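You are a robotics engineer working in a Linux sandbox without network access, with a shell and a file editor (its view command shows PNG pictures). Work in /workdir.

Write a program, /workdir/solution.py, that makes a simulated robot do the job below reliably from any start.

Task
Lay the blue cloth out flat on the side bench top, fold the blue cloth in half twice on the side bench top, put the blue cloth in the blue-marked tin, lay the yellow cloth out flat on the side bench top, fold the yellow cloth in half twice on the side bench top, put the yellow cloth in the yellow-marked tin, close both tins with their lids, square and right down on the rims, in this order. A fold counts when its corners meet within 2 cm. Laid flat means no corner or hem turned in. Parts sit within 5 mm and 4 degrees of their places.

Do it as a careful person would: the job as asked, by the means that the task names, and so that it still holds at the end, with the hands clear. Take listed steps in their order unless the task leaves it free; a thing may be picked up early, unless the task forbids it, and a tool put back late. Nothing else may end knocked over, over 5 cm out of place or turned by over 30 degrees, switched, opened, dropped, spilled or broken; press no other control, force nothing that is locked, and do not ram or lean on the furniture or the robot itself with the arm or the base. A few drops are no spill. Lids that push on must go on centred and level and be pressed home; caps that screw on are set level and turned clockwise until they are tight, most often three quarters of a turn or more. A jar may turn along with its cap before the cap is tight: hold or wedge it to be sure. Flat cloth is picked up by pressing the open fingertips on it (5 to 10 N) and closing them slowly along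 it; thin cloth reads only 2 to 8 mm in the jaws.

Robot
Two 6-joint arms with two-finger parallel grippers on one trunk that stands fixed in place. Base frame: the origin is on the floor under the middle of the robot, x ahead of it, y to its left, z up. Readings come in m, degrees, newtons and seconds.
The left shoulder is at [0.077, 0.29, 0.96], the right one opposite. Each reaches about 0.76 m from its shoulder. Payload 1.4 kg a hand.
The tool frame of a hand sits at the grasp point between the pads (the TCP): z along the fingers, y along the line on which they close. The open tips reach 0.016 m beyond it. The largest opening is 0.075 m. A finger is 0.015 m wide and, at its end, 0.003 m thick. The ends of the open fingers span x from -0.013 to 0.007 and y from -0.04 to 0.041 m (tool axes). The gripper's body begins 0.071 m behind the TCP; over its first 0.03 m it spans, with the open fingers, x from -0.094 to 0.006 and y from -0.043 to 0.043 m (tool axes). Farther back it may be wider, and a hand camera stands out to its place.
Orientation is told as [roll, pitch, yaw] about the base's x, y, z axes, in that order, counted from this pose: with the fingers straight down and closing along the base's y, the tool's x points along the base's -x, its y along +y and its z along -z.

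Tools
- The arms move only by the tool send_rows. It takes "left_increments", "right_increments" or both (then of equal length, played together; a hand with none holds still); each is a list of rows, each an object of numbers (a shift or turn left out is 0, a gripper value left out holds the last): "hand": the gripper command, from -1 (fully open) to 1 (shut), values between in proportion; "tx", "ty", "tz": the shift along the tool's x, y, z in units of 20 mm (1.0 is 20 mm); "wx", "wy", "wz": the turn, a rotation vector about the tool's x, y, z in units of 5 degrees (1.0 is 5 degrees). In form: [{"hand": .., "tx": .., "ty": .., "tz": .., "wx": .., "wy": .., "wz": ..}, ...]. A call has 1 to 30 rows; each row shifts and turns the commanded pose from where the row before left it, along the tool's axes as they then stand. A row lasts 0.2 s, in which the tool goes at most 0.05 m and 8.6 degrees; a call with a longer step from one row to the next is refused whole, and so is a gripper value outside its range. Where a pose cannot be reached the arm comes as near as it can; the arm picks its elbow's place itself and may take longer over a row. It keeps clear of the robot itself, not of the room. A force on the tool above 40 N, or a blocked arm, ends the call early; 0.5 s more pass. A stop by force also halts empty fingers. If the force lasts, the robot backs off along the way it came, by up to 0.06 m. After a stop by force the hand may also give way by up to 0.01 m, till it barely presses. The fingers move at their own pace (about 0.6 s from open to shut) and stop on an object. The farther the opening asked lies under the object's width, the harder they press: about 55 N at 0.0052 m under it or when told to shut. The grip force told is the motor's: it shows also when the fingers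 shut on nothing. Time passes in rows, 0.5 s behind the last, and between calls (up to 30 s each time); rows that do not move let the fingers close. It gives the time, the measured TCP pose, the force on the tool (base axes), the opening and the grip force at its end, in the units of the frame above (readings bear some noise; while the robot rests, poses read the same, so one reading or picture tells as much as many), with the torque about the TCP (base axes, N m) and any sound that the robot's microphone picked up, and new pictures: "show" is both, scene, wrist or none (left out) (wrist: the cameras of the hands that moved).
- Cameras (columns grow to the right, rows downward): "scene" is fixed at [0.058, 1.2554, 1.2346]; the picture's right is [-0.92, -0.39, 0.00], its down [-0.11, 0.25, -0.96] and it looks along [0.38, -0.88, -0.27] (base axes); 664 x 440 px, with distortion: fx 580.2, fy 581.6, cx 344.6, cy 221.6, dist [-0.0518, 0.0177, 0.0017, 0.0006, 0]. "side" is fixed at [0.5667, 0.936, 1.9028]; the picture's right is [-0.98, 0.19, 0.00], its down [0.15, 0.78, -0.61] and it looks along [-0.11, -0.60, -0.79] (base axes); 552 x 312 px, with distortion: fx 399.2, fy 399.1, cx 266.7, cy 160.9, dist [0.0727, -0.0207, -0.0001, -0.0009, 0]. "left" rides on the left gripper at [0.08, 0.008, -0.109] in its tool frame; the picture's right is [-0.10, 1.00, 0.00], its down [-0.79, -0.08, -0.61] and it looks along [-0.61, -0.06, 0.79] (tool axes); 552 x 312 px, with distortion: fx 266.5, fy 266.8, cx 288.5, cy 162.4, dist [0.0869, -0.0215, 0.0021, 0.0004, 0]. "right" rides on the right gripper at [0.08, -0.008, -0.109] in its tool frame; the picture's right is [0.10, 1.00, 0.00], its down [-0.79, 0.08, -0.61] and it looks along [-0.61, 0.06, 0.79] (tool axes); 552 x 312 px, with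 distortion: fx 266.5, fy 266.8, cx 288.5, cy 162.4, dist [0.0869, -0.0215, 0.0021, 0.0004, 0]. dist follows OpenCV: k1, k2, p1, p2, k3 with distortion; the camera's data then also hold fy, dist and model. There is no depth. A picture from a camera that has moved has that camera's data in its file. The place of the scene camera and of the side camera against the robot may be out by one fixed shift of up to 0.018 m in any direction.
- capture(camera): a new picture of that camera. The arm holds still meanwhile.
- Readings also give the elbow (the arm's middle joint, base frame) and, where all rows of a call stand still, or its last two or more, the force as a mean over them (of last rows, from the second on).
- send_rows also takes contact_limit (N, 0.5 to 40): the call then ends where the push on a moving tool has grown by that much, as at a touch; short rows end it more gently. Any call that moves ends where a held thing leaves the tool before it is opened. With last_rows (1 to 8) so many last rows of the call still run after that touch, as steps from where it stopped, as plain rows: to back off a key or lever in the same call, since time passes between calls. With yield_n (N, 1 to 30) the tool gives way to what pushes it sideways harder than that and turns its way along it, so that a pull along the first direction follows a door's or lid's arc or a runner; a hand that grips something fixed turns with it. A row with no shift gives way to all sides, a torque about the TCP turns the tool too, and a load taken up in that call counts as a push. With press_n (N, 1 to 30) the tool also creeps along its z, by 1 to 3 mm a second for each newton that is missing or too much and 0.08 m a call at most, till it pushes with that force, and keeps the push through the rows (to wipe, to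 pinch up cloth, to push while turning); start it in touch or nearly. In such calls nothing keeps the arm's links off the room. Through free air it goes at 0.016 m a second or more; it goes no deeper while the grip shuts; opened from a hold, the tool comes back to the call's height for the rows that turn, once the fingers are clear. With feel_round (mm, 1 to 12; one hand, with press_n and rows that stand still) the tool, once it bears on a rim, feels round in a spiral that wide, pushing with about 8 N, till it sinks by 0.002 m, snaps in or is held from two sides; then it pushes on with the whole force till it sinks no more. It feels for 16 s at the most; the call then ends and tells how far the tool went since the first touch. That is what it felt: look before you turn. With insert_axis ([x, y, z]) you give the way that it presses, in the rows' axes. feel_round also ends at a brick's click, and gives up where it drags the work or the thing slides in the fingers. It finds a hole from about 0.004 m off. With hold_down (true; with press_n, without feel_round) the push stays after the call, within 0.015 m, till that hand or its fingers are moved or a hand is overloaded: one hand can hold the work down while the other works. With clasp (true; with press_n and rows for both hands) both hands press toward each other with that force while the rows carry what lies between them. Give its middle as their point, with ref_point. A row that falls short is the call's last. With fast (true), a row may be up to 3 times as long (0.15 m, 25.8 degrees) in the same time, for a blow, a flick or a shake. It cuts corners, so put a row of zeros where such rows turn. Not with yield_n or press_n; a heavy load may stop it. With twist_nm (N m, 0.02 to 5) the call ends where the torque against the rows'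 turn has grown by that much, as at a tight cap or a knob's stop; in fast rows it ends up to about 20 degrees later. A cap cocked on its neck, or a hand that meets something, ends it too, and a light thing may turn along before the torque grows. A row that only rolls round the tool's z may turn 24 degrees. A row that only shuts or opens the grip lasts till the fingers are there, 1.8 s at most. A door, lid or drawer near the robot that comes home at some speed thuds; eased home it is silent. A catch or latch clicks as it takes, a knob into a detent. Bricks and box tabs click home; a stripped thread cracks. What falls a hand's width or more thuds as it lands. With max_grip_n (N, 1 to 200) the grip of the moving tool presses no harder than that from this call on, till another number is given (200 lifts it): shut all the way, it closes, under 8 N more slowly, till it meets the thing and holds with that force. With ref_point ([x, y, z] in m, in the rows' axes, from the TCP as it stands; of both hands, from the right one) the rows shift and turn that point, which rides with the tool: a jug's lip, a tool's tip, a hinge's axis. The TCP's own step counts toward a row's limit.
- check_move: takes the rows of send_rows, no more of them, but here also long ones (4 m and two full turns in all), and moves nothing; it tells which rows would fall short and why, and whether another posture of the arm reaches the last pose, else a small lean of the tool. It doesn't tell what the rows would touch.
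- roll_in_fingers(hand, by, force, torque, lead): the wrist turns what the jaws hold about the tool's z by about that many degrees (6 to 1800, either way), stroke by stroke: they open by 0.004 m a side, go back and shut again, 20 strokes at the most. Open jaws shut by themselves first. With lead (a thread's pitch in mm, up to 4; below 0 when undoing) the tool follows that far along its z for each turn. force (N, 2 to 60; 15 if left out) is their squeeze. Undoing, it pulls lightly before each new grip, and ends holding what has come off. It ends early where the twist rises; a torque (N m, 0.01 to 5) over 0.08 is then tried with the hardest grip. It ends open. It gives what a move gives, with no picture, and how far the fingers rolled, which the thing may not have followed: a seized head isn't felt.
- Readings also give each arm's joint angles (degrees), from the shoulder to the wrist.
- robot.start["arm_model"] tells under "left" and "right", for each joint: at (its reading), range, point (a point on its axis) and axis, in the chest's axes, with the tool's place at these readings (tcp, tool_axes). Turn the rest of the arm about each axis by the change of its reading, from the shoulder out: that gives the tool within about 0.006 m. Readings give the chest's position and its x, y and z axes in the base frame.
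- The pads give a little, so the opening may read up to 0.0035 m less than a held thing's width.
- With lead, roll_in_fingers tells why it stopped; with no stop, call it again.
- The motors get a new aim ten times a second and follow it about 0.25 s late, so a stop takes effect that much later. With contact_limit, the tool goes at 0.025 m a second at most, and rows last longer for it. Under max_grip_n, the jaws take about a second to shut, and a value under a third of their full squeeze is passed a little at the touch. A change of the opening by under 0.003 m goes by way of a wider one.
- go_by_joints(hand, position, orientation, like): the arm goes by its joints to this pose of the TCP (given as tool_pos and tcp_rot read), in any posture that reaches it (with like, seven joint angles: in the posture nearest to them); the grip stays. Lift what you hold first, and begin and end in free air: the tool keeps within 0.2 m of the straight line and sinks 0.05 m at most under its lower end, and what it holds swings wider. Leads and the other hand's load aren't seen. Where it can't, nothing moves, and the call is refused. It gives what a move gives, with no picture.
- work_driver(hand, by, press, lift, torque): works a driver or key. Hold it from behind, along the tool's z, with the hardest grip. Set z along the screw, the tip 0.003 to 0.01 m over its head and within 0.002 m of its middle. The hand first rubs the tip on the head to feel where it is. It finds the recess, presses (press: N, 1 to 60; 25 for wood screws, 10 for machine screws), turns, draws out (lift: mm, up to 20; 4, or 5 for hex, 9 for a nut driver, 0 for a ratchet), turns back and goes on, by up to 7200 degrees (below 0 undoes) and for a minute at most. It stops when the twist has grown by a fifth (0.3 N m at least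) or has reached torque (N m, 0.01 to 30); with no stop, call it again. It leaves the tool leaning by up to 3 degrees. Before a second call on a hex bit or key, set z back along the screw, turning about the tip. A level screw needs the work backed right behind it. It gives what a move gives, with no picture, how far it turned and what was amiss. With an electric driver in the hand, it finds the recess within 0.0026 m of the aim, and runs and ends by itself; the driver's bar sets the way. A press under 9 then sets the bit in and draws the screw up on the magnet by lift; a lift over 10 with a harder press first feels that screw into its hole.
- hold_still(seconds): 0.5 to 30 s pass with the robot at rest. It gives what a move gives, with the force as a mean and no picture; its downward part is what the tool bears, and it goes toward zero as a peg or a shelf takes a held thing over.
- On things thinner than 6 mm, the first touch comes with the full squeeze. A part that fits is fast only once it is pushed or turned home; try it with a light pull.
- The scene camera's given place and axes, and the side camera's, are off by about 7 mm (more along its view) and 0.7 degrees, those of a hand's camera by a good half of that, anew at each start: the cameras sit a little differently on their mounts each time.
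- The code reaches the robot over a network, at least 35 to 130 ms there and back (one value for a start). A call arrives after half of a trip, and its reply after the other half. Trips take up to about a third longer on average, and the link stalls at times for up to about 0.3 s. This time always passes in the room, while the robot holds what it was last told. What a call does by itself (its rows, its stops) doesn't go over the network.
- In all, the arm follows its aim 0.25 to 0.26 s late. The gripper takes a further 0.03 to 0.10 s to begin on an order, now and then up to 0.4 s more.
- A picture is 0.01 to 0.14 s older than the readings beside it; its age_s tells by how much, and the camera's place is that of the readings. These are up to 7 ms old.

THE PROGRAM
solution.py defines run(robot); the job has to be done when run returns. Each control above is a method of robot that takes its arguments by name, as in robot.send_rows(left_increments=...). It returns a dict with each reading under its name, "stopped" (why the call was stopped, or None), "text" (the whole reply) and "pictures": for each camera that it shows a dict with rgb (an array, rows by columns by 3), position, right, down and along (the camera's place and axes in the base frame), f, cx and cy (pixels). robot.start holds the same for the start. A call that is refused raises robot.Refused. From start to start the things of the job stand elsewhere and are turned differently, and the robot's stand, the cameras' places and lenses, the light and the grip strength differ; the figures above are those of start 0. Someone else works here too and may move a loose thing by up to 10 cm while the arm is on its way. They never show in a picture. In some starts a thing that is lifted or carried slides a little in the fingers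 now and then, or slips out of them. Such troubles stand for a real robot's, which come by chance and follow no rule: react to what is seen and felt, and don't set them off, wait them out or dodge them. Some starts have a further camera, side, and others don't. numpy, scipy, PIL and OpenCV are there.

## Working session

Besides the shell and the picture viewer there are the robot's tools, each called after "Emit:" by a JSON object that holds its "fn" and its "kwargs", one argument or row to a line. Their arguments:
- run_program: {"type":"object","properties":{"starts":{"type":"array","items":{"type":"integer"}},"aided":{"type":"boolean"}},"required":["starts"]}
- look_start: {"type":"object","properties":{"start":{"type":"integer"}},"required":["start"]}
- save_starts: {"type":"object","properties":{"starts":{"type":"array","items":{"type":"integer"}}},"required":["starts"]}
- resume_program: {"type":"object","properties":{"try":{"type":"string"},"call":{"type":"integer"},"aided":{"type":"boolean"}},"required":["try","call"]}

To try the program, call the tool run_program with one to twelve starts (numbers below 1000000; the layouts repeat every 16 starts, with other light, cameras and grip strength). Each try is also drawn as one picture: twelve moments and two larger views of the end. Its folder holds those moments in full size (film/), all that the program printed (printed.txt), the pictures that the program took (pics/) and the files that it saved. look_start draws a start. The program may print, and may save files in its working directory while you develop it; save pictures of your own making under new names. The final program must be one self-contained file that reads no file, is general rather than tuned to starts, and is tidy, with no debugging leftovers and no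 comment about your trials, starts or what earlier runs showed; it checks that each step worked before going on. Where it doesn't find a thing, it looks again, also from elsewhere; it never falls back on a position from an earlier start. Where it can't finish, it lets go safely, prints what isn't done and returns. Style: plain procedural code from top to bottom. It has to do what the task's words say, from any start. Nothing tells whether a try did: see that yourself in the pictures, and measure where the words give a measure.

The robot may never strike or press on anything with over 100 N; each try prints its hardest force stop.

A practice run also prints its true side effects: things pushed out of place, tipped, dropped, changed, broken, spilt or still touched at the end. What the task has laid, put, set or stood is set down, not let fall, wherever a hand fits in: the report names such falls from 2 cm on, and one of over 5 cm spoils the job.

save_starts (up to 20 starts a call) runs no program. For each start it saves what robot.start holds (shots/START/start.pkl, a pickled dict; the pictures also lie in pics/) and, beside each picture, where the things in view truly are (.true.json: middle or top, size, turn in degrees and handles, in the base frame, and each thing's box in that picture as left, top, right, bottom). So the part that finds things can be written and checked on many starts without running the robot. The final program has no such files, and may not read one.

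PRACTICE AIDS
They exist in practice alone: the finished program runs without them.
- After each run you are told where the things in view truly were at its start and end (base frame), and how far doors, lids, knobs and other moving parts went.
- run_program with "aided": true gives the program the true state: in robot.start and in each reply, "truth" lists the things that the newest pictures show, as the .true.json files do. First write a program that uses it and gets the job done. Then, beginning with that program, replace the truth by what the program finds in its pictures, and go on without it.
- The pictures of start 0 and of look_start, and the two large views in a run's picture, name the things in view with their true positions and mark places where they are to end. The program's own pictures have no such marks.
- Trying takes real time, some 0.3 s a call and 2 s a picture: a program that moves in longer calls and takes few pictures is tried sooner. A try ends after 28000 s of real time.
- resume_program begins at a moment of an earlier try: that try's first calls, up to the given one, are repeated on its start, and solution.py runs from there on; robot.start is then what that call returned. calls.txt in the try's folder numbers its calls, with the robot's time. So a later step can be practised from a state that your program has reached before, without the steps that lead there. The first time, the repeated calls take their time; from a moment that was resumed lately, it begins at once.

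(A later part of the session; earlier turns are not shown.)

```bash
cd /workdir/dev; cat p4_hold.py
```

```text
# ---------------------------------------------------------------- pinching cloth

PINCH_GAP = 0.042
PINCH_PUSH = 8.0  # friction adds about 3 N


def clear_of_tins(pose):
    centres, radii = ball_centres(pose), HAND_BALLS[:, 3]
    low = centres[:, 2] - radii < STATE["bench_z"] + TIN_HEIGHT + 0.005
    return not in_tins(centres[low], radii[low] + 0.005).any()


def has_room(hand, pose, allowance=0.0):
    return leeway(hand, pose) > -allowance * 2 and clearance({hand: pose}) > ARM_ROOM - allowance and clear_of_tins(pose)


def closing_pose(grip, part, height=0.0):
    """The pose when the jaws have shut by this part.

    Two fingers on the cloth close evenly and pinch up its top layer. In a scoop the inner finger
    stays and pins all layers, and the hand tilts to keep the outer one on the bench, under their hems.
    """
    outer, inner = grip["bite"]
    if not grip["layers"]:
        return tip_pose((outer + inner) / 2, height, grip["rotation"])
    gap = distance(outer, inner) * (1 - part)
    tilt = min(np.arctan2(0.0006 + 0.00085 * grip["layers"], gap) - 2.7 * DEG, 7 * DEG)
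    pose = tip_pose(inner + (outer - inner) * (1 - part) / 2, height + np.sin(tilt) * gap / 2, grip["rotation"])
    return leant(pose, tilt, heading(inner - outer))


def find_bite(grip, mask):
    """The places (outer, inner) of the two fingertips nearest to the grip's target, or None."""
    points, target = grip["points"], grip["target"]
    across = toward(grip["yaw"] + np.pi / 2)
    if grip["layers"]:
        strip = (points[mask & (np.abs(cross(points - target, across)) < 0.008)] - target) @ across
        if len(strip) < 600:
            return None
        way = -np.sign(strip.mean())
        edge = target + way * across * np.percentile(way * strip, 99)
        return edge + way * across * 0.012, edge - way * across * (grip["gap"] - 0.003)
    depth = ndimage.distance_transform_edt(mask) * MAP_STEP
    rows, columns = np.round(across * grip["gap"] / 2 / MAP_STEP).astype(int)
    room = np.minimum(np.roll(depth, (rows, columns), (0, 1)), np.roll(depth, (-rows, -columns), (0, 1)))
    spot = points.reshape(-1, 2)[np.where(room >= grip["margin"], np.linalg.norm(points - target, axis=2), 1).argmin()]
    if distance(spot, target) > 0.025 + grip["gap"] / 2:
        return None
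    return sorted([spot + across * grip["gap"] / 2, spot - across * grip["gap"] / 2], key=lambda tip: distance(tip, target))


def make_grip(hand, shape, target, yaw, lean=0, **details):
    """A pinch with this yaw next to the target, or None; a scoop, if layers are given.

    It leans by as nearly this many degrees as the hand can. Its margin is from the cloth's edge to a fingertip.
    """
    row, column = np.round((target - shape["points"][0, 0]) / MAP_STEP).astype(int)
    half = int(2.4 * details.get("gap", PINCH_GAP) / MAP_STEP)
    near = np.s_[max(row - half, 0):row + half, max(column - half, 0):column + half]
    grip = dict(points=shape["points"][near], mask=shape["mask"][near], target=target, yaw=yaw,
                gap=PINCH_GAP, layers=0, margin=0.012, hover=0.018, push=PINCH_PUSH) | details
    grip["bite"] = find_bite(grip, grip["mask"])
    if grip["bite"] is None or in_tins(np.array(grip["bite"]), 0.022).any():
        return None
    for angle in sorted(range(-21, 43, 3), key=lambda angle: abs(angle - lean)):
        grip.update(rotation=attitude(yaw, angle * DEG), cost=abs(angle * DEG) + distance(grip["bite"][0], target) / 0.02)
        poses = closing_pose(grip, 1), closing_pose(grip, 0, 0.04)
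        if all(leeway(hand, pose) > DEG for pose in poses) and clear_of_tins(poses[0]):
            return grip
    return None


def find_grips(hand, shape, target, gap):
    """All ways for the hand to pinch the cloth next to the target."""
    yaws = heading(target - ARMS[hand]["base"][:2]) + np.arange(-105, 106, 15) * DEG
    return [grip for yaw in yaws if (grip := make_grip(hand, shape, target, yaw, gap=gap))]


def opening(hand):
    return STATE["reply"][hand + "_finger_gap"]


def holds(hand):
    return opening(hand) > 0.0004


def follow_edge(hand, colour, grip):
    """Look, and shift the grip's target and mask to where the cloth's edge shows now; tell whether it was found."""
    view, level = look(hand), np.dstack([grip["points"], np.full(grip["mask"].shape, STATE["bench_z"] + 0.001)])
    own, bare = (sample(view, mask, level) > 0.5 for mask in cloth_and_ground(view, colour))
    off = np.linalg.norm(grip["points"] - grip["target"], axis=2)
    if grip["mask"][off < 0.025].all():
        return (bare & shrunk(grip["mask"], 15)).sum() < 300
    seen = (own * 0.6 - bare) * np.exp(-(off / 0.03) ** 2)
    area = np.pad(grip["mask"] * 2.0 - 1, 35, mode="edge")
    score = cv2.matchTemplate(area.astype(np.float32), seen.astype(np.float32), cv2.TM_CCORR) / (np.abs(seen).sum() + 30)
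    shifts = 35 - np.indices(score.shape)
    best = (score - 0.004 * np.hypot(*shifts)).argmax()
    shift = shifts.reshape(2, -1)[:, best]
    print("   follow", shift, "%.2f" % score.flat[best])  #DEV
    mask = ndimage.shift(grip["mask"], shift, order=0, mode="nearest")
    grip.update(target=grip["target"] + shift * MAP_STEP, mask=grown(mask, 15) & ~bare & (mask | own))
    return score.flat[best] > 0.45


def fit_bite(hand, grip, planned):
    """Put the bite at the grip's target, or nearer to the planned place if the hand has no room there; tell whether it fits."""
    for part in (0, 0.3, 0.6, 1):
        bite = find_bite(dict(grip, target=grip["target"] + (planned - grip["target"]) * part), grip["mask"])
        for lean in (0, 4, -4, 8, 12) if bite else ():
            option = dict(grip, bite=bite, rotation=leant((UP, grip["rotation"]), lean * DEG, grip["yaw"])[1])
            if all(has_room(hand, closing_pose(option, 0, height), 0.006) for height in (0, 0.03)):
                grip.update(option)
                return True
    return False


def approach(hand, colour, grip):
    """Look at the place from close by and bring the open fingertips just over it."""
    rotation, spot = grip["rotation"], np.mean(grip["bite"], axis=0)
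    lookouts = [within_reach(hand, tip_pose(spot - back * toward(grip["yaw"]), 0.058, rotation)) for back in (0.03, 0.015, 0)]
    lookout = next((pose for pose in lookouts if has_room(hand, pose)), lookouts[-1])
    if not (travel({hand: within_reach(hand, tip_pose(spot, 0.08, rotation))}, gaps={hand: OPEN}) and move({hand: lookout}, rest=2)):
        return False
    found = follow_edge(hand, colour, grip)
    if not (found and fit_bite(hand, grip, spot)):
        print("the cloth isn't where it was seen", found, find_bite(grip, grip["mask"]) is not None)  #DEV
        rise([hand], CLEAR)
        return False
    high, low = closing_pose(grip, 0, 0.05), closing_pose(grip, 0, grip["hover"])
    play({hand: straight(aimed(hand), high, 2) + straight(high, low, 3)}, gaps={hand: distance(*grip["bite"])}, rest=2)
    settle({hand: low}, 0.0015)
    return not cut_short()


def shut_on(grips):
    """Press the fingertips down and shut them slowly; return the hands that got nothing, open and lifted again."""
    push = max(grip["push"] for grip in grips.values())
    slants = {hand: 0.25 * unit(grip["bite"][1] - grip["bite"][0]) for hand, grip in grips.items() if grip["layers"]}
    widths = {hand: distance(*grip["bite"]) for hand, grip in grips.items()}
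    steps = int(min(widths.values()) / 0.0035)  # the jaws don't follow shorter ones
    parts = np.delete(np.linspace(0, 1, steps + 1), -2).repeat(2)
    for attempt in range(10):  # a ply that slides in the closing jaws ends the call
        paths = {hand: [closing_pose(grip, part) for part in parts] for hand, grip in grips.items()}
        count = 1 if attempt else 5
        done = play({hand: straight(aimed(hand), path[0], count) + path[:1] * 2 for hand, path in paths.items()},
                    push=[0] * count + [push / 2, push], rest=1, free=False) \
            and play(paths, {hand: widths[hand] * (1 - parts) for hand in grips}, push, slants, rest=2, free=False)
        if done or "left the tool" not in cut_short():
            break
        for hand in grips:
            ARMS[hand]["gap"] = opening(hand)
        parts = parts[parts >= min([1] + [1 - (opening(hand) - 0.003) / widths[hand] for hand in grips])]
    [DEV(hand, grips[hand]) for hand in grips]  #DEV
    done = done and move({hand: here(hand, 0.01) for hand in grips}, stride=0.005, rest=3)
    for hand, grip in grips.items():
        if done and grip["layers"] and opening(hand) > 0.005:  # cloth that lies flat between the tips wedges them
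            print("wedged", opening(hand), STATE["reply"][hand + "_gripper_force"])  #DEV
            play({hand: paths[hand][-1:] * 5 + [closing_pose(grip, 1, 0.009)]},
                 {hand: [0] * 2 + [0.016] * 7 + [0.012, 0.008, 0.004, 0]}, rest=10, free=False)
    missed = [hand for hand in grips if not (done and holds(hand))]
    if missed:
        move({hand: closing_pose(grips[hand], 1, 0.012) for hand in missed}, gaps={hand: PINCH_GAP for hand in missed}, rest=2)
        rise(missed, 0.06, stride=0.02)
    return missed


def pinch(colour, grips, tries=3):
    """Pinch the cloth with one hand or with both at once, trying again with a wider bite where it fails."""
    missed = list(grips)
    for _ in range(tries):
        if not all(approach(hand, colour, grips[hand]) for hand in missed):
            return False
        missed = shut_on({hand: grips[hand] for hand in missed})
        if not missed:
            return all(holds(hand) for hand in grips)
        for hand in missed:
            grips[hand]["gap"] += 0.007
    return False


def release(shifts, gap=PINCH_GAP, push=0.0):
    """Open the fingers while the hands shift, which smooths the pinched cloth out."""
    play({hand: [aimed(hand)] * 2 + straight(aimed(hand), (aimed(hand)[0] + np.r_[shift, 0], aimed(hand)[1]), 10)
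          for hand, shift in shifts.items()},
         gaps={hand: np.r_[0, np.linspace(0, gap, 10)] for hand in shifts}, push=[push / 2, push], rest=1, free=False)


def carry(route, stride=0.025, free=False, **options):
    """Move the hands in step through a list of their poses; tell whether they still hold cloth."""
    paths = {hand: [] for hand in route[0]}
    last = {hand: aimed(hand) for hand in paths}
    for goals in map(apart, route):
        count = max(steps_between(last[hand], goals[hand], stride) for hand in paths)
        for poses in zip(*(straight(last[hand], goals[hand], count) for hand in paths)):
            for hand, pose in apart(dict(zip(paths, poses))).items():
                paths[hand].append(pose)
        last = goals
    return play(paths, free=free, **options) and all(holds(hand) for hand in paths)


def here(hand, height, shift=0.0):
    """The hand's present pose, with the fingertips at this height and shifted."""
    return tip_pose(tip_of(aimed(hand))[:2] + shift, height, aimed(hand)[1])


def work_spot(colour, depth=CLOTH, wanted=0.02):
    """The middle of a place for cloth of this depth: near the robot, between the tins and the other cloth."""
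    x = max(STATE["near"] + 0.04 + depth / 2, ARMS["left"]["base"][0] + 0.345)
    lowest = max(tin[1] for tin in STATE["tins"].values()) + TIN / 2 + CLOTH / 2 + 0.045
    y = max(wanted, lowest + 0.035)
    for other, outline in STATE["cloths"].items():
        beside = outline[np.abs(outline[:, 0] - x) < depth / 2 + 0.04]
        if other != colour and len(beside):
            y = min(y, beside[:, 1].min() - CLOTH / 2 - 0.04)
    return np.array([x, max(y, lowest)])


def set_down(colour):
    """Lower cloth that the hands may still hold on to the free part of the bench and let go."""
    shut = [hand for hand in HANDS if ARMS[hand]["gap"] == 0]
    if not shut:
        return
    tips = np.array([tip_of(measured(hand)) for hand in shut])
    if any(holds(hand) for hand in shut):
        if tips[:, 2].max() > STATE["bench_z"] + 0.1:
            shift = work_spot(colour) - tips[:, :2].mean(0)
            carry([{hand: here(hand, 0.22, shift) for hand in shut}])
        carry([{hand: here(hand, 0.02) for hand in shut}])
    release({hand: np.zeros(2) for hand in shut})
    rise(shut, 0.08, stride=0.02)


# ---------------------------------------------------------------- holding an edge with both hands

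def jaws(grip):
    """Where the fingertips meet."""
    return tip_of(closing_pose(grip, 1))[:2]


def tilted_away(hand, grips):
    """The pose in which a hand that holds its grip leaves room for the other one, whose place it has dragged closer; or None."""
    grip, other = grips[hand], grips[OTHER[hand]]
    between = unit(jaws(other) - jaws(grip))
    for spare, lean, way in itertools.product((0.02, 0.003), range(0, 57, 8), (heading(between), -SIDE[hand] * np.pi / 2)):
        pose = within_reach(hand, leant(closing_pose(grip, 1, 0.006), lean * DEG, way))
        if leeway(hand, pose) > 0 and clear_of_tins(pose) and all(
                clearance({hand: pose, OTHER[hand]: tip_pose(jaws(other) - between * 0.022, height, other["rotation"])}) > ARM_ROOM + spare
                for height in (0, 0.04, 0.08)):
            return pose
    return None


def plan_hold(shape, edges, gap):
    """The best grips on the two ends of one of the edges (cost, end, end, shortfall), or None.

    The edge is to be turned to run along y. Then the hands have the plan's rotations, and the edge
    faces along x (way +1) or against it (way -1). Jaws that close along the corners' diagonals leave the fewest waves.
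    """
    options, known = [], {}
    for cost, first, last, shortfall in edges:
        for ends, shift in (((first, last), shortfall / 2), ((last, first), -shortfall / 2)):
            twist = wrap(np.pi / 2 - heading(ends[0] - ends[1]))
            way = 1 if cross(ends[0] - ends[1], shape["middle"] - ends[1]) > 0 else -1
            if abs(twist) > 115 * DEG:
                continue
            keys = [(hand, *end) for hand, end in zip(HANDS, ends)]
            for key in set(keys) - set(known):
                known[key] = find_grips(key[0], shape, np.array(key[1:]), gap)
            for pair in itertools.product(*(known[key] for key in keys)):
                wanted = np.array([grip["yaw"] + twist for grip in pair])
                yaws = np.clip(wanted, -55 * DEG, 55 * DEG)
                effort = (2 * abs(wanted - yaws) + 1.2 * abs(yaws - np.array([-45, 45]) * way * DEG)).sum()
                options.append(dict(cost=cost + (effort + sum(grip["cost"] for grip in pair) + abs(twist)) / 2,
                                    grips=dict(zip(HANDS, pair)), yaws=yaws, way=way, shift=shift))
    for plan in sorted(options, key=lambda plan: plan["cost"])[:400]:
        for first in sorted(HANDS, key=lambda hand: -distance(jaws(plan["grips"][hand]), ARMS[hand]["base"])):
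            if pose := tilted_away(first, plan["grips"]):
                return dict(plan, first=first, waiting=pose, line=toward(np.pi / 2), rotations=dict(zip(HANDS, map(attitude, plan["yaws"]))))
    return None


def pinch_both(colour, plan):
    """Pinch with both hands at once, or one after the other where they are too close for that."""
    grips, first = plan["grips"], plan["first"]
    if all(clearance({hand: closing_pose(grip, 0, 0.018 if hand == first else height) for hand, grip in grips.items()})
           > ARM_ROOM + 0.016 for height in (0.018, 0.08)):
        return pinch(colour, {hand: grips[hand] for hand in (first, OTHER[first])})
    return pinch(colour, {first: grips[first]}) and carry([{first: plan["waiting"]}]) and pinch(colour, {OTHER[first]: grips[OTHER[first]]})


def span():
    return distance(*(tip_of(measured(hand)) for hand in HANDS))


def edge_at(plan, middle, height):
    """Poses of the hands that hold the edge along the plan's line, with its middle there."""
    return {hand: tip_pose(middle + SIDE[hand] * plan["line"] * plan["width"] / 2, height, plan["rotations"][hand]) for hand in HANDS}


def hang(plan, middle, height):
    """Lift the pinched edge to this place, turn it to run along the plan's line and pull it taut."""
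    plan["width"] = span()
    first, last = {hand: here(hand, 0.05) for hand in HANDS}, edge_at(plan, middle + overhang(plan), height)
    route = [first]
    for k, poses in enumerate(zip(*(straight(first[hand], last[hand], 4) for hand in HANDS))):
        left, right = (tip_of(pose)[:2] for pose in poses)
        route.append({hand: tip_pose((left + right) / 2 + SIDE[hand] * unit(left - right) * plan["width"] / 2,
                                     max(height * (0.55, 0.8, 0.95, 1)[k], 0.13), pose[1]) for hand, pose in zip(HANDS, poses)})
    if not carry(route, rest=3):
        return False
    while plan["width"] < 1.3 * CLOTH and span() > plan["width"] - 0.01:
        plan["width"] += 0.013
        if not carry([edge_at(plan, middle + overhang(plan), height)], stride=0.004, rest=2):
            return False
    print("taut at %.3f of %.3f" % (span(), plan["width"]))  #DEV
    plan["width"] = span() + 0.004
    return True


def overhang(plan):
    """The shift that keeps a long held edge away from the tins."""
    return np.array([0, max(plan["width"] - CLOTH, 0) / 2])


def slip_off(shifts):
    """Open the fingers just above the cloth, so that scooped hems unfold, and draw the hands outward and up."""
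    move({hand: here(hand, 0.014, shift * 0.3) for hand, shift in shifts.items()}, gaps={hand: 0.022 for hand in shifts},
         stride=0.004, rest=2, free=False)
    move({hand: within_reach(hand, here(hand, 0.035, shift * 0.7)) for hand, shift in shifts.items()}, stride=0.01, free=False)
    rise(shifts, 0.08)
```

```bash
cd /workdir/dev; cat p1_arm.py
```

```text
"""Lay out two cloths, fold each twice, put each in its tin and close the tins.

A pose is (position, rotation matrix) of a tool in the base frame. Lengths are in
metres and angles in radians.
"""
import itertools

import cv2
import numpy as np
from scipy import ndimage
from scipy.optimize import least_squares
from scipy.spatial.transform import Rotation

DEG = np.pi / 180
HANDS = ("left", "right")
OTHER = {"left": "right", "right": "left"}
SIDE = {"left": 1, "right": -1}
COLOURS = ("blue", "yellow")
UP = np.array([0.0, 0.0, 1.0])
FINGERS_DOWN = np.diag([-1.0, 1.0, -1.0])
OPEN = 0.075
TIP = np.array([0.002, 0.0, 0.014])  # between the fingertips, tool frame

# Joints: heading, shoulder, elbow, wrist pitch, wrist swing, roll.
JOINT_LOW = np.array([-140, -60, 42, -70, -84, -113]) * DEG  # a straighter elbow follows badly
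JOINT_HIGH = np.array([140, 112, 155, 99, 84, 113]) * DEG
JOINT_FRICTION = np.array([0.25, 1.3, 0.85, 0.6, 0.65, 0.65]) * DEG
JOINT_PLAY = np.array([0.16, 0.08, 0.03, 0.03, 0.12, 0.15]) * DEG
JOINT_SAG = 0.07 * DEG  # per N m
JOINT_STIFFNESS = np.array([80, 80, 80, 12, 12, 12])  # N m per radian

# Balls (tool x, y, z, radius) that enclose a gripper with its camera.
HAND_BALLS = np.array([[-0.004, 0, 0.0, 0.016], [-0.03, 0.028, -0.046, 0.014], [-0.03, -0.028, -0.046, 0.014],
                       [-0.084, 0.034, -0.072, 0.013], [-0.084, -0.034, -0.072, 0.013],
                       [-0.003, 0.036, -0.084, 0.012], [-0.003, -0.036, -0.084, 0.012], [-0.044, 0, -0.09, 0.035],
                       [-0.042, 0, -0.14, 0.033], [0.085, 0, -0.117, 0.018], [0.035, 0, -0.119, 0.012]])
ARM_ROOM = 0.028  # to be kept between the arms
CLEAR = 0.09  # a tool this high over the bench passes over all that is on it

ARMS = {}   # per hand: geometry, calibration and the state of its command
STATE = {}  # the robot, its last reply and what is known of the bench


# ---------------------------------------------------------------- geometry

def turn(vector):
    return cv2.Rodrigues(np.asarray(vector, float))[0]


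def turn_of(matrix):
    return Rotation.from_matrix(matrix).as_rotvec()


def unit(vector):
    return vector / max(np.linalg.norm(vector), 1e-9)


def distance(a, b):
    return float(np.linalg.norm(np.asarray(a)[:2] - np.asarray(b)[:2]))


def heading(vector):
    return float(np.arctan2(vector[1], vector[0]))


def toward(angle):
    return np.array([np.cos(angle), np.sin(angle)])


def wrap(angle, period=2 * np.pi):
    return (angle + period / 2) % period - period / 2


def above(point, height):
    """The point at this height over the bench top."""
    return np.array([point[0], point[1], STATE["bench_z"] + height])


def attitude(yaw, lean=0.0, lean_to=None):
    """Tool rotation: the camera faces yaw and the fingers point lean off the vertical toward lean_to."""
    lean_to = yaw if lean_to is None else lean_to
    return turn(lean * np.array([np.sin(lean_to), -np.cos(lean_to), 0])) @ turn(yaw * UP) @ FINGERS_DOWN


def yaw_of(rotation):
    return wrap(heading(rotation[:, 1]) - np.pi / 2)


def tip_pose(spot, height, rotation):
    return above(spot, height) - rotation @ TIP, rotation


def tip_of(pose):
    return pose[0] + pose[1] @ TIP


def leant(pose, lean, lean_to):
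    """The pose tilted about its fingertips, so that the fingers point more toward lean_to."""
    rotation = turn(lean * np.array([np.sin(lean_to), -np.cos(lean_to), 0])) @ pose[1]
    return tip_of(pose) - rotation @ TIP, rotation


# ---------------------------------------------------------------- arm model

def read_pose(reply, hand):
    rotation = Rotation.from_euler("xyz", reply[hand + "_tcp_rot"], degrees=True).as_matrix()
    return np.array(reply[hand + "_tool_pos"]), rotation @ FINGERS_DOWN


def set_up(robot):
    STATE.clear()
    STATE.update(robot=robot, reply=robot.start, bench_z=robot.start["chest position"][2] - 0.23, far=np.inf,
                 tins={}, lids={}, closed=[], cloths={}, chance=np.random.default_rng(0))
    for hand in HANDS:
        model = robot.start["arm_model"][hand]
        point, axis = np.array(model["point"]), np.array(model["axis"])
        wrist = point[5] + axis[5] * ((point[6] - point[5]) @ axis[5])
        ARMS[hand] = dict(
            base=np.r_[point[0][:2], point[1][2]] + robot.start["chest position"],
            links=[distance(point[1], point[0]), np.linalg.norm(point[3] - point[1]),
                   np.linalg.norm(point[4] - point[3]), np.linalg.norm(wrist - point[4])],
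            tcp=np.array(model["tool_axes"]) @ (model["tcp"] - wrist),
            offset=np.zeros(6), shift=np.zeros(3), lens_shift=np.zeros(3), lens_turn=np.zeros(3),
            command=read_pose(robot.start, hand), bias=np.zeros(6), going=np.zeros(6), gap=OPEN, adrift=False)
        ARMS[hand]["joints"] = solve(hand, ARMS[hand]["command"])


def chain(hand, joints):
    """Places of shoulder, elbow and both wrist joints, and the tool's pose, of the ideal arm."""
    arm = ARMS[hand]
    frame = turn(joints[0] * UP)
    places = [arm["base"] + frame[:, 0] * arm["links"][0]]
    for k in (1, 2, 3):
        frame = frame @ turn([0, joints[k], 0])
        places.append(places[-1] + frame[:, 2] * arm["links"][k])
    frame = frame @ turn([joints[4], 0, 0]) @ turn(joints[5] * UP)
    return np.array(places), (places[-1] + frame @ arm["tcp"], frame)


def solve(hand, pose):
    """Joint angles of the ideal arm for a pose; the elbow is straight where the pose is too far."""
    arm = ARMS[hand]
    out, upper, fore, drop = arm["links"]
    wrist = pose[0] - pose[1] @ arm["tcp"] - arm["base"]
    local = turn(-heading(wrist) * UP) @ pose[1]
    pitch = np.arctan2(local[0, 2], local[2, 2]) % (2 * np.pi)
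    r, z = np.hypot(wrist[0], wrist[1]) - out - drop * np.sin(pitch), wrist[2] - drop * np.cos(pitch)
    bend = np.arccos(np.clip((r * r + z * z - upper ** 2 - fore ** 2) / (2 * upper * fore), -1, 1))
    lift = np.arctan2(r, z) - np.arctan2(fore * np.sin(bend), upper + fore * np.cos(bend))
    return np.array([heading(wrist), lift, bend, pitch - lift - bend,
                     -np.arcsin(np.clip(local[1, 2], -1, 1)), np.arctan2(local[1, 0], local[1, 1])])


def give(hand, joints, force):
    """How far the joints give when the fingertips push with this force."""
    tips = [tip_of(chain(hand, joints + 0.001 * step)[1]) for step in np.vstack([np.zeros(6), np.eye(6)])]
    return (np.array(tips[1:]) - tips[0]) @ force / 0.001 / JOINT_STIFFNESS


def sag(hand, joints):
    """How far the pitch joints give under the arm's own weight."""
    reach = np.array(ARMS[hand]["links"][1:]) * np.sin(np.cumsum(joints[1:4])) * [31, 19, 23]
    return JOINT_SAG * np.r_[0, np.cumsum(reach[::-1])[::-1], 0, 0]


def true_pose(hand, joints, going):
    """Where the tool really is at these joint readings, by the calibration."""
    arm = ARMS[hand]
    position, rotation = chain(hand, joints + arm["offset"] + sag(hand, joints) - JOINT_PLAY * going)[1]
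    return position + arm["shift"], rotation


def joints_for(hand, pose):
    """The joint readings at which the tool really is at this pose."""
    joints = solve(hand, (pose[0] - ARMS[hand]["shift"], pose[1])) - ARMS[hand]["offset"]
    return joints - sag(hand, joints)


def measured(hand):
    return true_pose(hand, solve(hand, read_pose(STATE["reply"], hand)), ARMS[hand]["going"])


def aimed(hand):
    """The pose that the next path starts from: the measured one, or the aim of a tool that presses."""
    return true_pose(hand, ARMS[hand]["joints"], ARMS[hand]["going"])


def ball_centres(pose):
    return pose[0] + HAND_BALLS[:, :3] @ pose[1].T


def leeway(hand, pose):
    """The smallest angle by which the joints stay in range and the gripper off the trunk, wall and bench."""
    joints = joints_for(hand, pose)
    x, y, z = (ball_centres(chain(hand, joints)[1]) - ARMS[hand]["base"]).T
    plate = np.hypot(np.maximum(x - 0.124, 0), np.maximum(np.abs(z + 0.138) - 0.036, 0))
    foot = np.sqrt(x * x + y * y + np.maximum(z, 0) ** 2) - 0.075
    x, _, z = ball_centres(pose).T
    bench = np.r_[1, z[1:] - min(STATE["bench_z"], z[0] - 0.012)]
    room = np.min([plate, foot, STATE["far"] - x, bench] - HAND_BALLS[:, 3])
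    return min((joints - JOINT_LOW).min(), (JOINT_HIGH - joints).min(), room / 0.35)


def balls(hand, pose):
    """Centres and radii of balls that enclose the gripper, wrist and forearm."""
    places = chain(hand, solve(hand, pose))[0]
    motor = places[3] + np.r_[unit((places[3] - places[0])[:2]) * 0.05, 0]
    centres = np.vstack([ball_centres(pose), motor, places[3], places[2],
                         0.7 * places[2] + 0.3 * places[1], 0.4 * places[2] + 0.6 * places[1], places[1]])
    return centres, np.r_[HAND_BALLS[:, 3], 0.04, 0.035, 0.05, 0.055, 0.04, 0.065]


def clearance(poses):
    """The room between the two arms; a hand that is not named stays where it is."""
    (a, ra), (b, rb) = (balls(hand, poses.get(hand) or aimed(hand)) for hand in HANDS)
    return (np.linalg.norm(a[:, None] - b, axis=2) - ra[:, None] - rb).min()


# ---------------------------------------------------------------- motion

def steps_between(a, b, stride, swing=6 * DEG):
    return int(np.ceil(max(np.linalg.norm(b[0] - a[0]) / stride, np.linalg.norm(turn_of(a[1].T @ b[1])) / swing, 1)))


def straight(a, b, count):
    """count poses from a (left out) to b."""
    swing = turn_of(a[1].T @ b[1])
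    return [(a[0] + (b[0] - a[0]) * k / count, a[1] @ turn(swing * k / count)) for k in range(1, count + 1)]


def command_for(hand, pose, force):
    """The command that takes the tool on to pose and pushes with the force there; every joint is led by its friction."""
    arm = ARMS[hand]
    joints = joints_for(hand, pose)
    change = joints + JOINT_PLAY * arm["going"] - arm["joints"]
    arm["going"] = np.clip(arm["going"] + change / (0.12 * DEG), -1, 1)
    arm["joints"] = joints + JOINT_PLAY * arm["going"]
    led = arm["joints"] + arm["bias"] + JOINT_FRICTION * arm["going"]
    if force.any():
        led += give(hand, joints, force)
    return chain(hand, np.clip(led, JOINT_LOW - np.array([2, 2, 25, 2, 2, 2]) * DEG, JOINT_HIGH + 2 * DEG))[1]


def row_to(hand, command, gap):
    position, rotation = ARMS[hand]["command"]
    values = np.r_[rotation.T @ (command[0] - position) / 0.02, turn_of(rotation.T @ command[1]) / (5 * DEG),
                   np.clip(1 - 2 * gap / OPEN, -1, 1)]
    ARMS[hand].update(command=command, gap=gap)
    return dict(zip(("tx", "ty", "tz", "wx", "wy", "wz", "hand"), map(float, values.round(6))))


def cut_short():
    """Why the last call didn't take the tools to their aims, or None."""
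    return STATE["reply"]["stopped"] or ("out of reach" if "out of reach" in STATE["reply"]["text"] else None)


def take_reading(hand):
    """Learn how far the resting arm lies off its command; start afresh if the command was cut short."""
    arm = ARMS[hand]
    pose = read_pose(STATE["reply"], hand)
    arm["joints"] = solve(hand, pose)
    arm["bias"] = solve(hand, arm["command"]) - arm["joints"] - JOINT_FRICTION * arm["going"]
    if cut_short() or np.abs(arm["bias"]).max() > 6 * DEG:
        arm.update(command=pose, bias=np.zeros(6), going=np.zeros(6), adrift=True)


def item(values, k):
    values = np.atleast_1d(values)
    return values[min(k, len(values) - 1)]


def play(paths, gaps=None, push=0, slants=None, rest=0, free=True, **options):
    """Run the hands along paths of poses, one pose a row.

    Each hand's gap, and the downward push in newtons, is one value or one for each pose.
    A hand's slant is the sideways force (x, y) for each newton of push.
    free says that nothing holds the tools back at the end. Returns False if the robot stopped early.
    """
    count = max(len(path) for path in paths.values())
    rows = {hand: [] for hand in paths}
    for k in range(count + rest):
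        commands = {hand: command_for(hand, path[min(k, len(path) - 1)], item(push, k) * np.r_[(slants or {}).get(hand, [0, 0]), -1])
                    for hand, path in paths.items()}
        parts = max(steps_between(ARMS[hand]["command"], commands[hand], 0.049, 8.4 * DEG) for hand in paths)
        for hand in paths:
            gap = item((gaps or {}).get(hand, ARMS[hand]["gap"]), k)
            for part in straight(ARMS[hand]["command"], commands[hand], parts):
                rows[hand].append(row_to(hand, part, gap))
    for first in range(0, len(next(iter(rows.values()))), 30):
        batch = {hand + "_increments": rows[hand][first:first + 30] for hand in paths}
        STATE["reply"] = STATE["robot"].send_rows(**batch, **options)
        if cut_short():
            print("move cut short:", cut_short())  #DEV
            break
    if free or cut_short():
        for hand in HANDS if STATE["reply"]["stopped"] else paths:  # a stop halts both arms
            take_reading(hand)
    return not cut_short()


def move(goals, stride=0.035, **options):
    """Move the tools in straight lines; they arrive together."""
    count = max(steps_between(aimed(hand), goal, stride) for hand, goal in goals.items())
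    return play({hand: straight(aimed(hand), goal, count) for hand, goal in goals.items()}, **options)


def settle(goals, within=0.001):
    """Correct what friction has left of the way to the goals."""
    for _ in range(3):
        off = {hand: goal for hand, goal in goals.items() if steps_between(measured(hand), goal, within, within * 8) > 1}
        if not off:
            break
        move(off, rest=2)


def rise(hands, height, **options):
    """Lift the tools straight up to at least this height over the bench, leaning as the wrists need it."""
    goals = {}
    for hand in hands:
        position, rotation = measured(hand)
        if position[2] < STATE["bench_z"] + height - 0.005:
            goals[hand] = within_reach(hand, (above(position, height), rotation))
    return move(goals, **options) if goals else True


def within_reach(hand, pose):
    """The pose, leant toward or away from the shoulder as far as is needed to reach it."""
    tried = []
    for lean in sorted(range(-40, 80, 2), key=abs):
        option = leant(pose, lean * DEG, heading(pose[0] - ARMS[hand]["base"]))
        tried.append((leeway(hand, option), option))
        if tried[-1][0] > DEG:
            break
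    return max(tried, key=lambda each: each[0])[1]


def apart(poses):
    """The poses within reach; two hands lean away from each other as far as they need to."""
    way = heading(tip_of(poses["right"]) - tip_of(poses["left"])) if len(poses) == 2 else 0
    for lean in np.arange(0, 45, 3) * DEG:
        option = {hand: within_reach(hand, leant(pose, SIDE[hand] * lean, way)) for hand, pose in poses.items()}
        if len(poses) == 1 or clearance(option) > ARM_ROOM:
            break
    return option


def joint_path(hand, goal):
    """Poses along an even turn of all joints to goal, kept above the lower of its two ends."""
    first, last = joints_for(hand, aimed(hand)), joints_for(hand, goal)
    count = max(steps_between(aimed(hand), goal, 0.04, 7 * DEG), int(np.abs(last - first).max() / (9 * DEG)))
    floor = min(aimed(hand)[0][2], goal[0][2])
    path = [true_pose(hand, first + (last - first) * k / count, 0) for k in range(1, count + 1)]
    return [within_reach(hand, (np.r_[position[:2], max(position[2], floor)], rotation))
            for position, rotation in path[:-1]] + [goal]


def rest_pose(hand):
    base = ARMS[hand]["base"]
    return base + [0.26, SIDE[hand] * 0.1, -0.01], attitude(SIDE[hand] * 10 * DEG, 8 * DEG)


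def regain(hand):
    """Give an empty hand whose command was cut short a known one again."""
    arm = ARMS[hand]
    position, rotation = chain(hand, joints_for(hand, within_reach(hand, measured(hand))))[1]
    angles = Rotation.from_matrix(rotation @ FINGERS_DOWN).as_euler("xyz", degrees=True)
    try:
        STATE["reply"] = STATE["robot"].go_by_joints(hand=hand, position=position.tolist(), orientation=angles.tolist())
    except STATE["robot"].Refused:
        return
    arm.update(command=(position, rotation), going=np.zeros(6), adrift=False)
    take_reading(hand)


def travel(goals, **options):
    """Go through free air to the goals; an empty hand that is in the way makes room first."""
    rise(goals, CLEAR)
    for hand in goals:
        if ARMS[hand]["adrift"]:
            regain(hand)
    paths = {hand: joint_path(hand, goal) for hand, goal in goals.items()}
    count = max(len(path) for path in paths.values())
    room = min(clearance({hand: path[min(k, len(path) - 1)] for hand, path in paths.items()}) for k in range(count))
    if room < min(ARM_ROOM, clearance({}) - 0.002):
        idle = [hand for hand in HANDS if hand not in goals and ARMS[hand]["gap"] > 0]
        rise(idle, CLEAR)
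        move({hand: aside(hand, aimed(hand)) for hand in idle or goals})
        play({hand: joint_path(hand, rest_pose(hand) if idle else aside(hand, goals[hand])) for hand in idle or goals})
        paths = {hand: joint_path(hand, goal) for hand, goal in goals.items()}
    return play(paths, **options)


def aside(hand, pose):
    return within_reach(hand, (pose[0] + [0, SIDE[hand] * 0.09, 0.01], pose[1]))


def park(hands=HANDS):
    travel({hand: rest_pose(hand) for hand in hands}, gaps={hand: OPEN for hand in hands})
```

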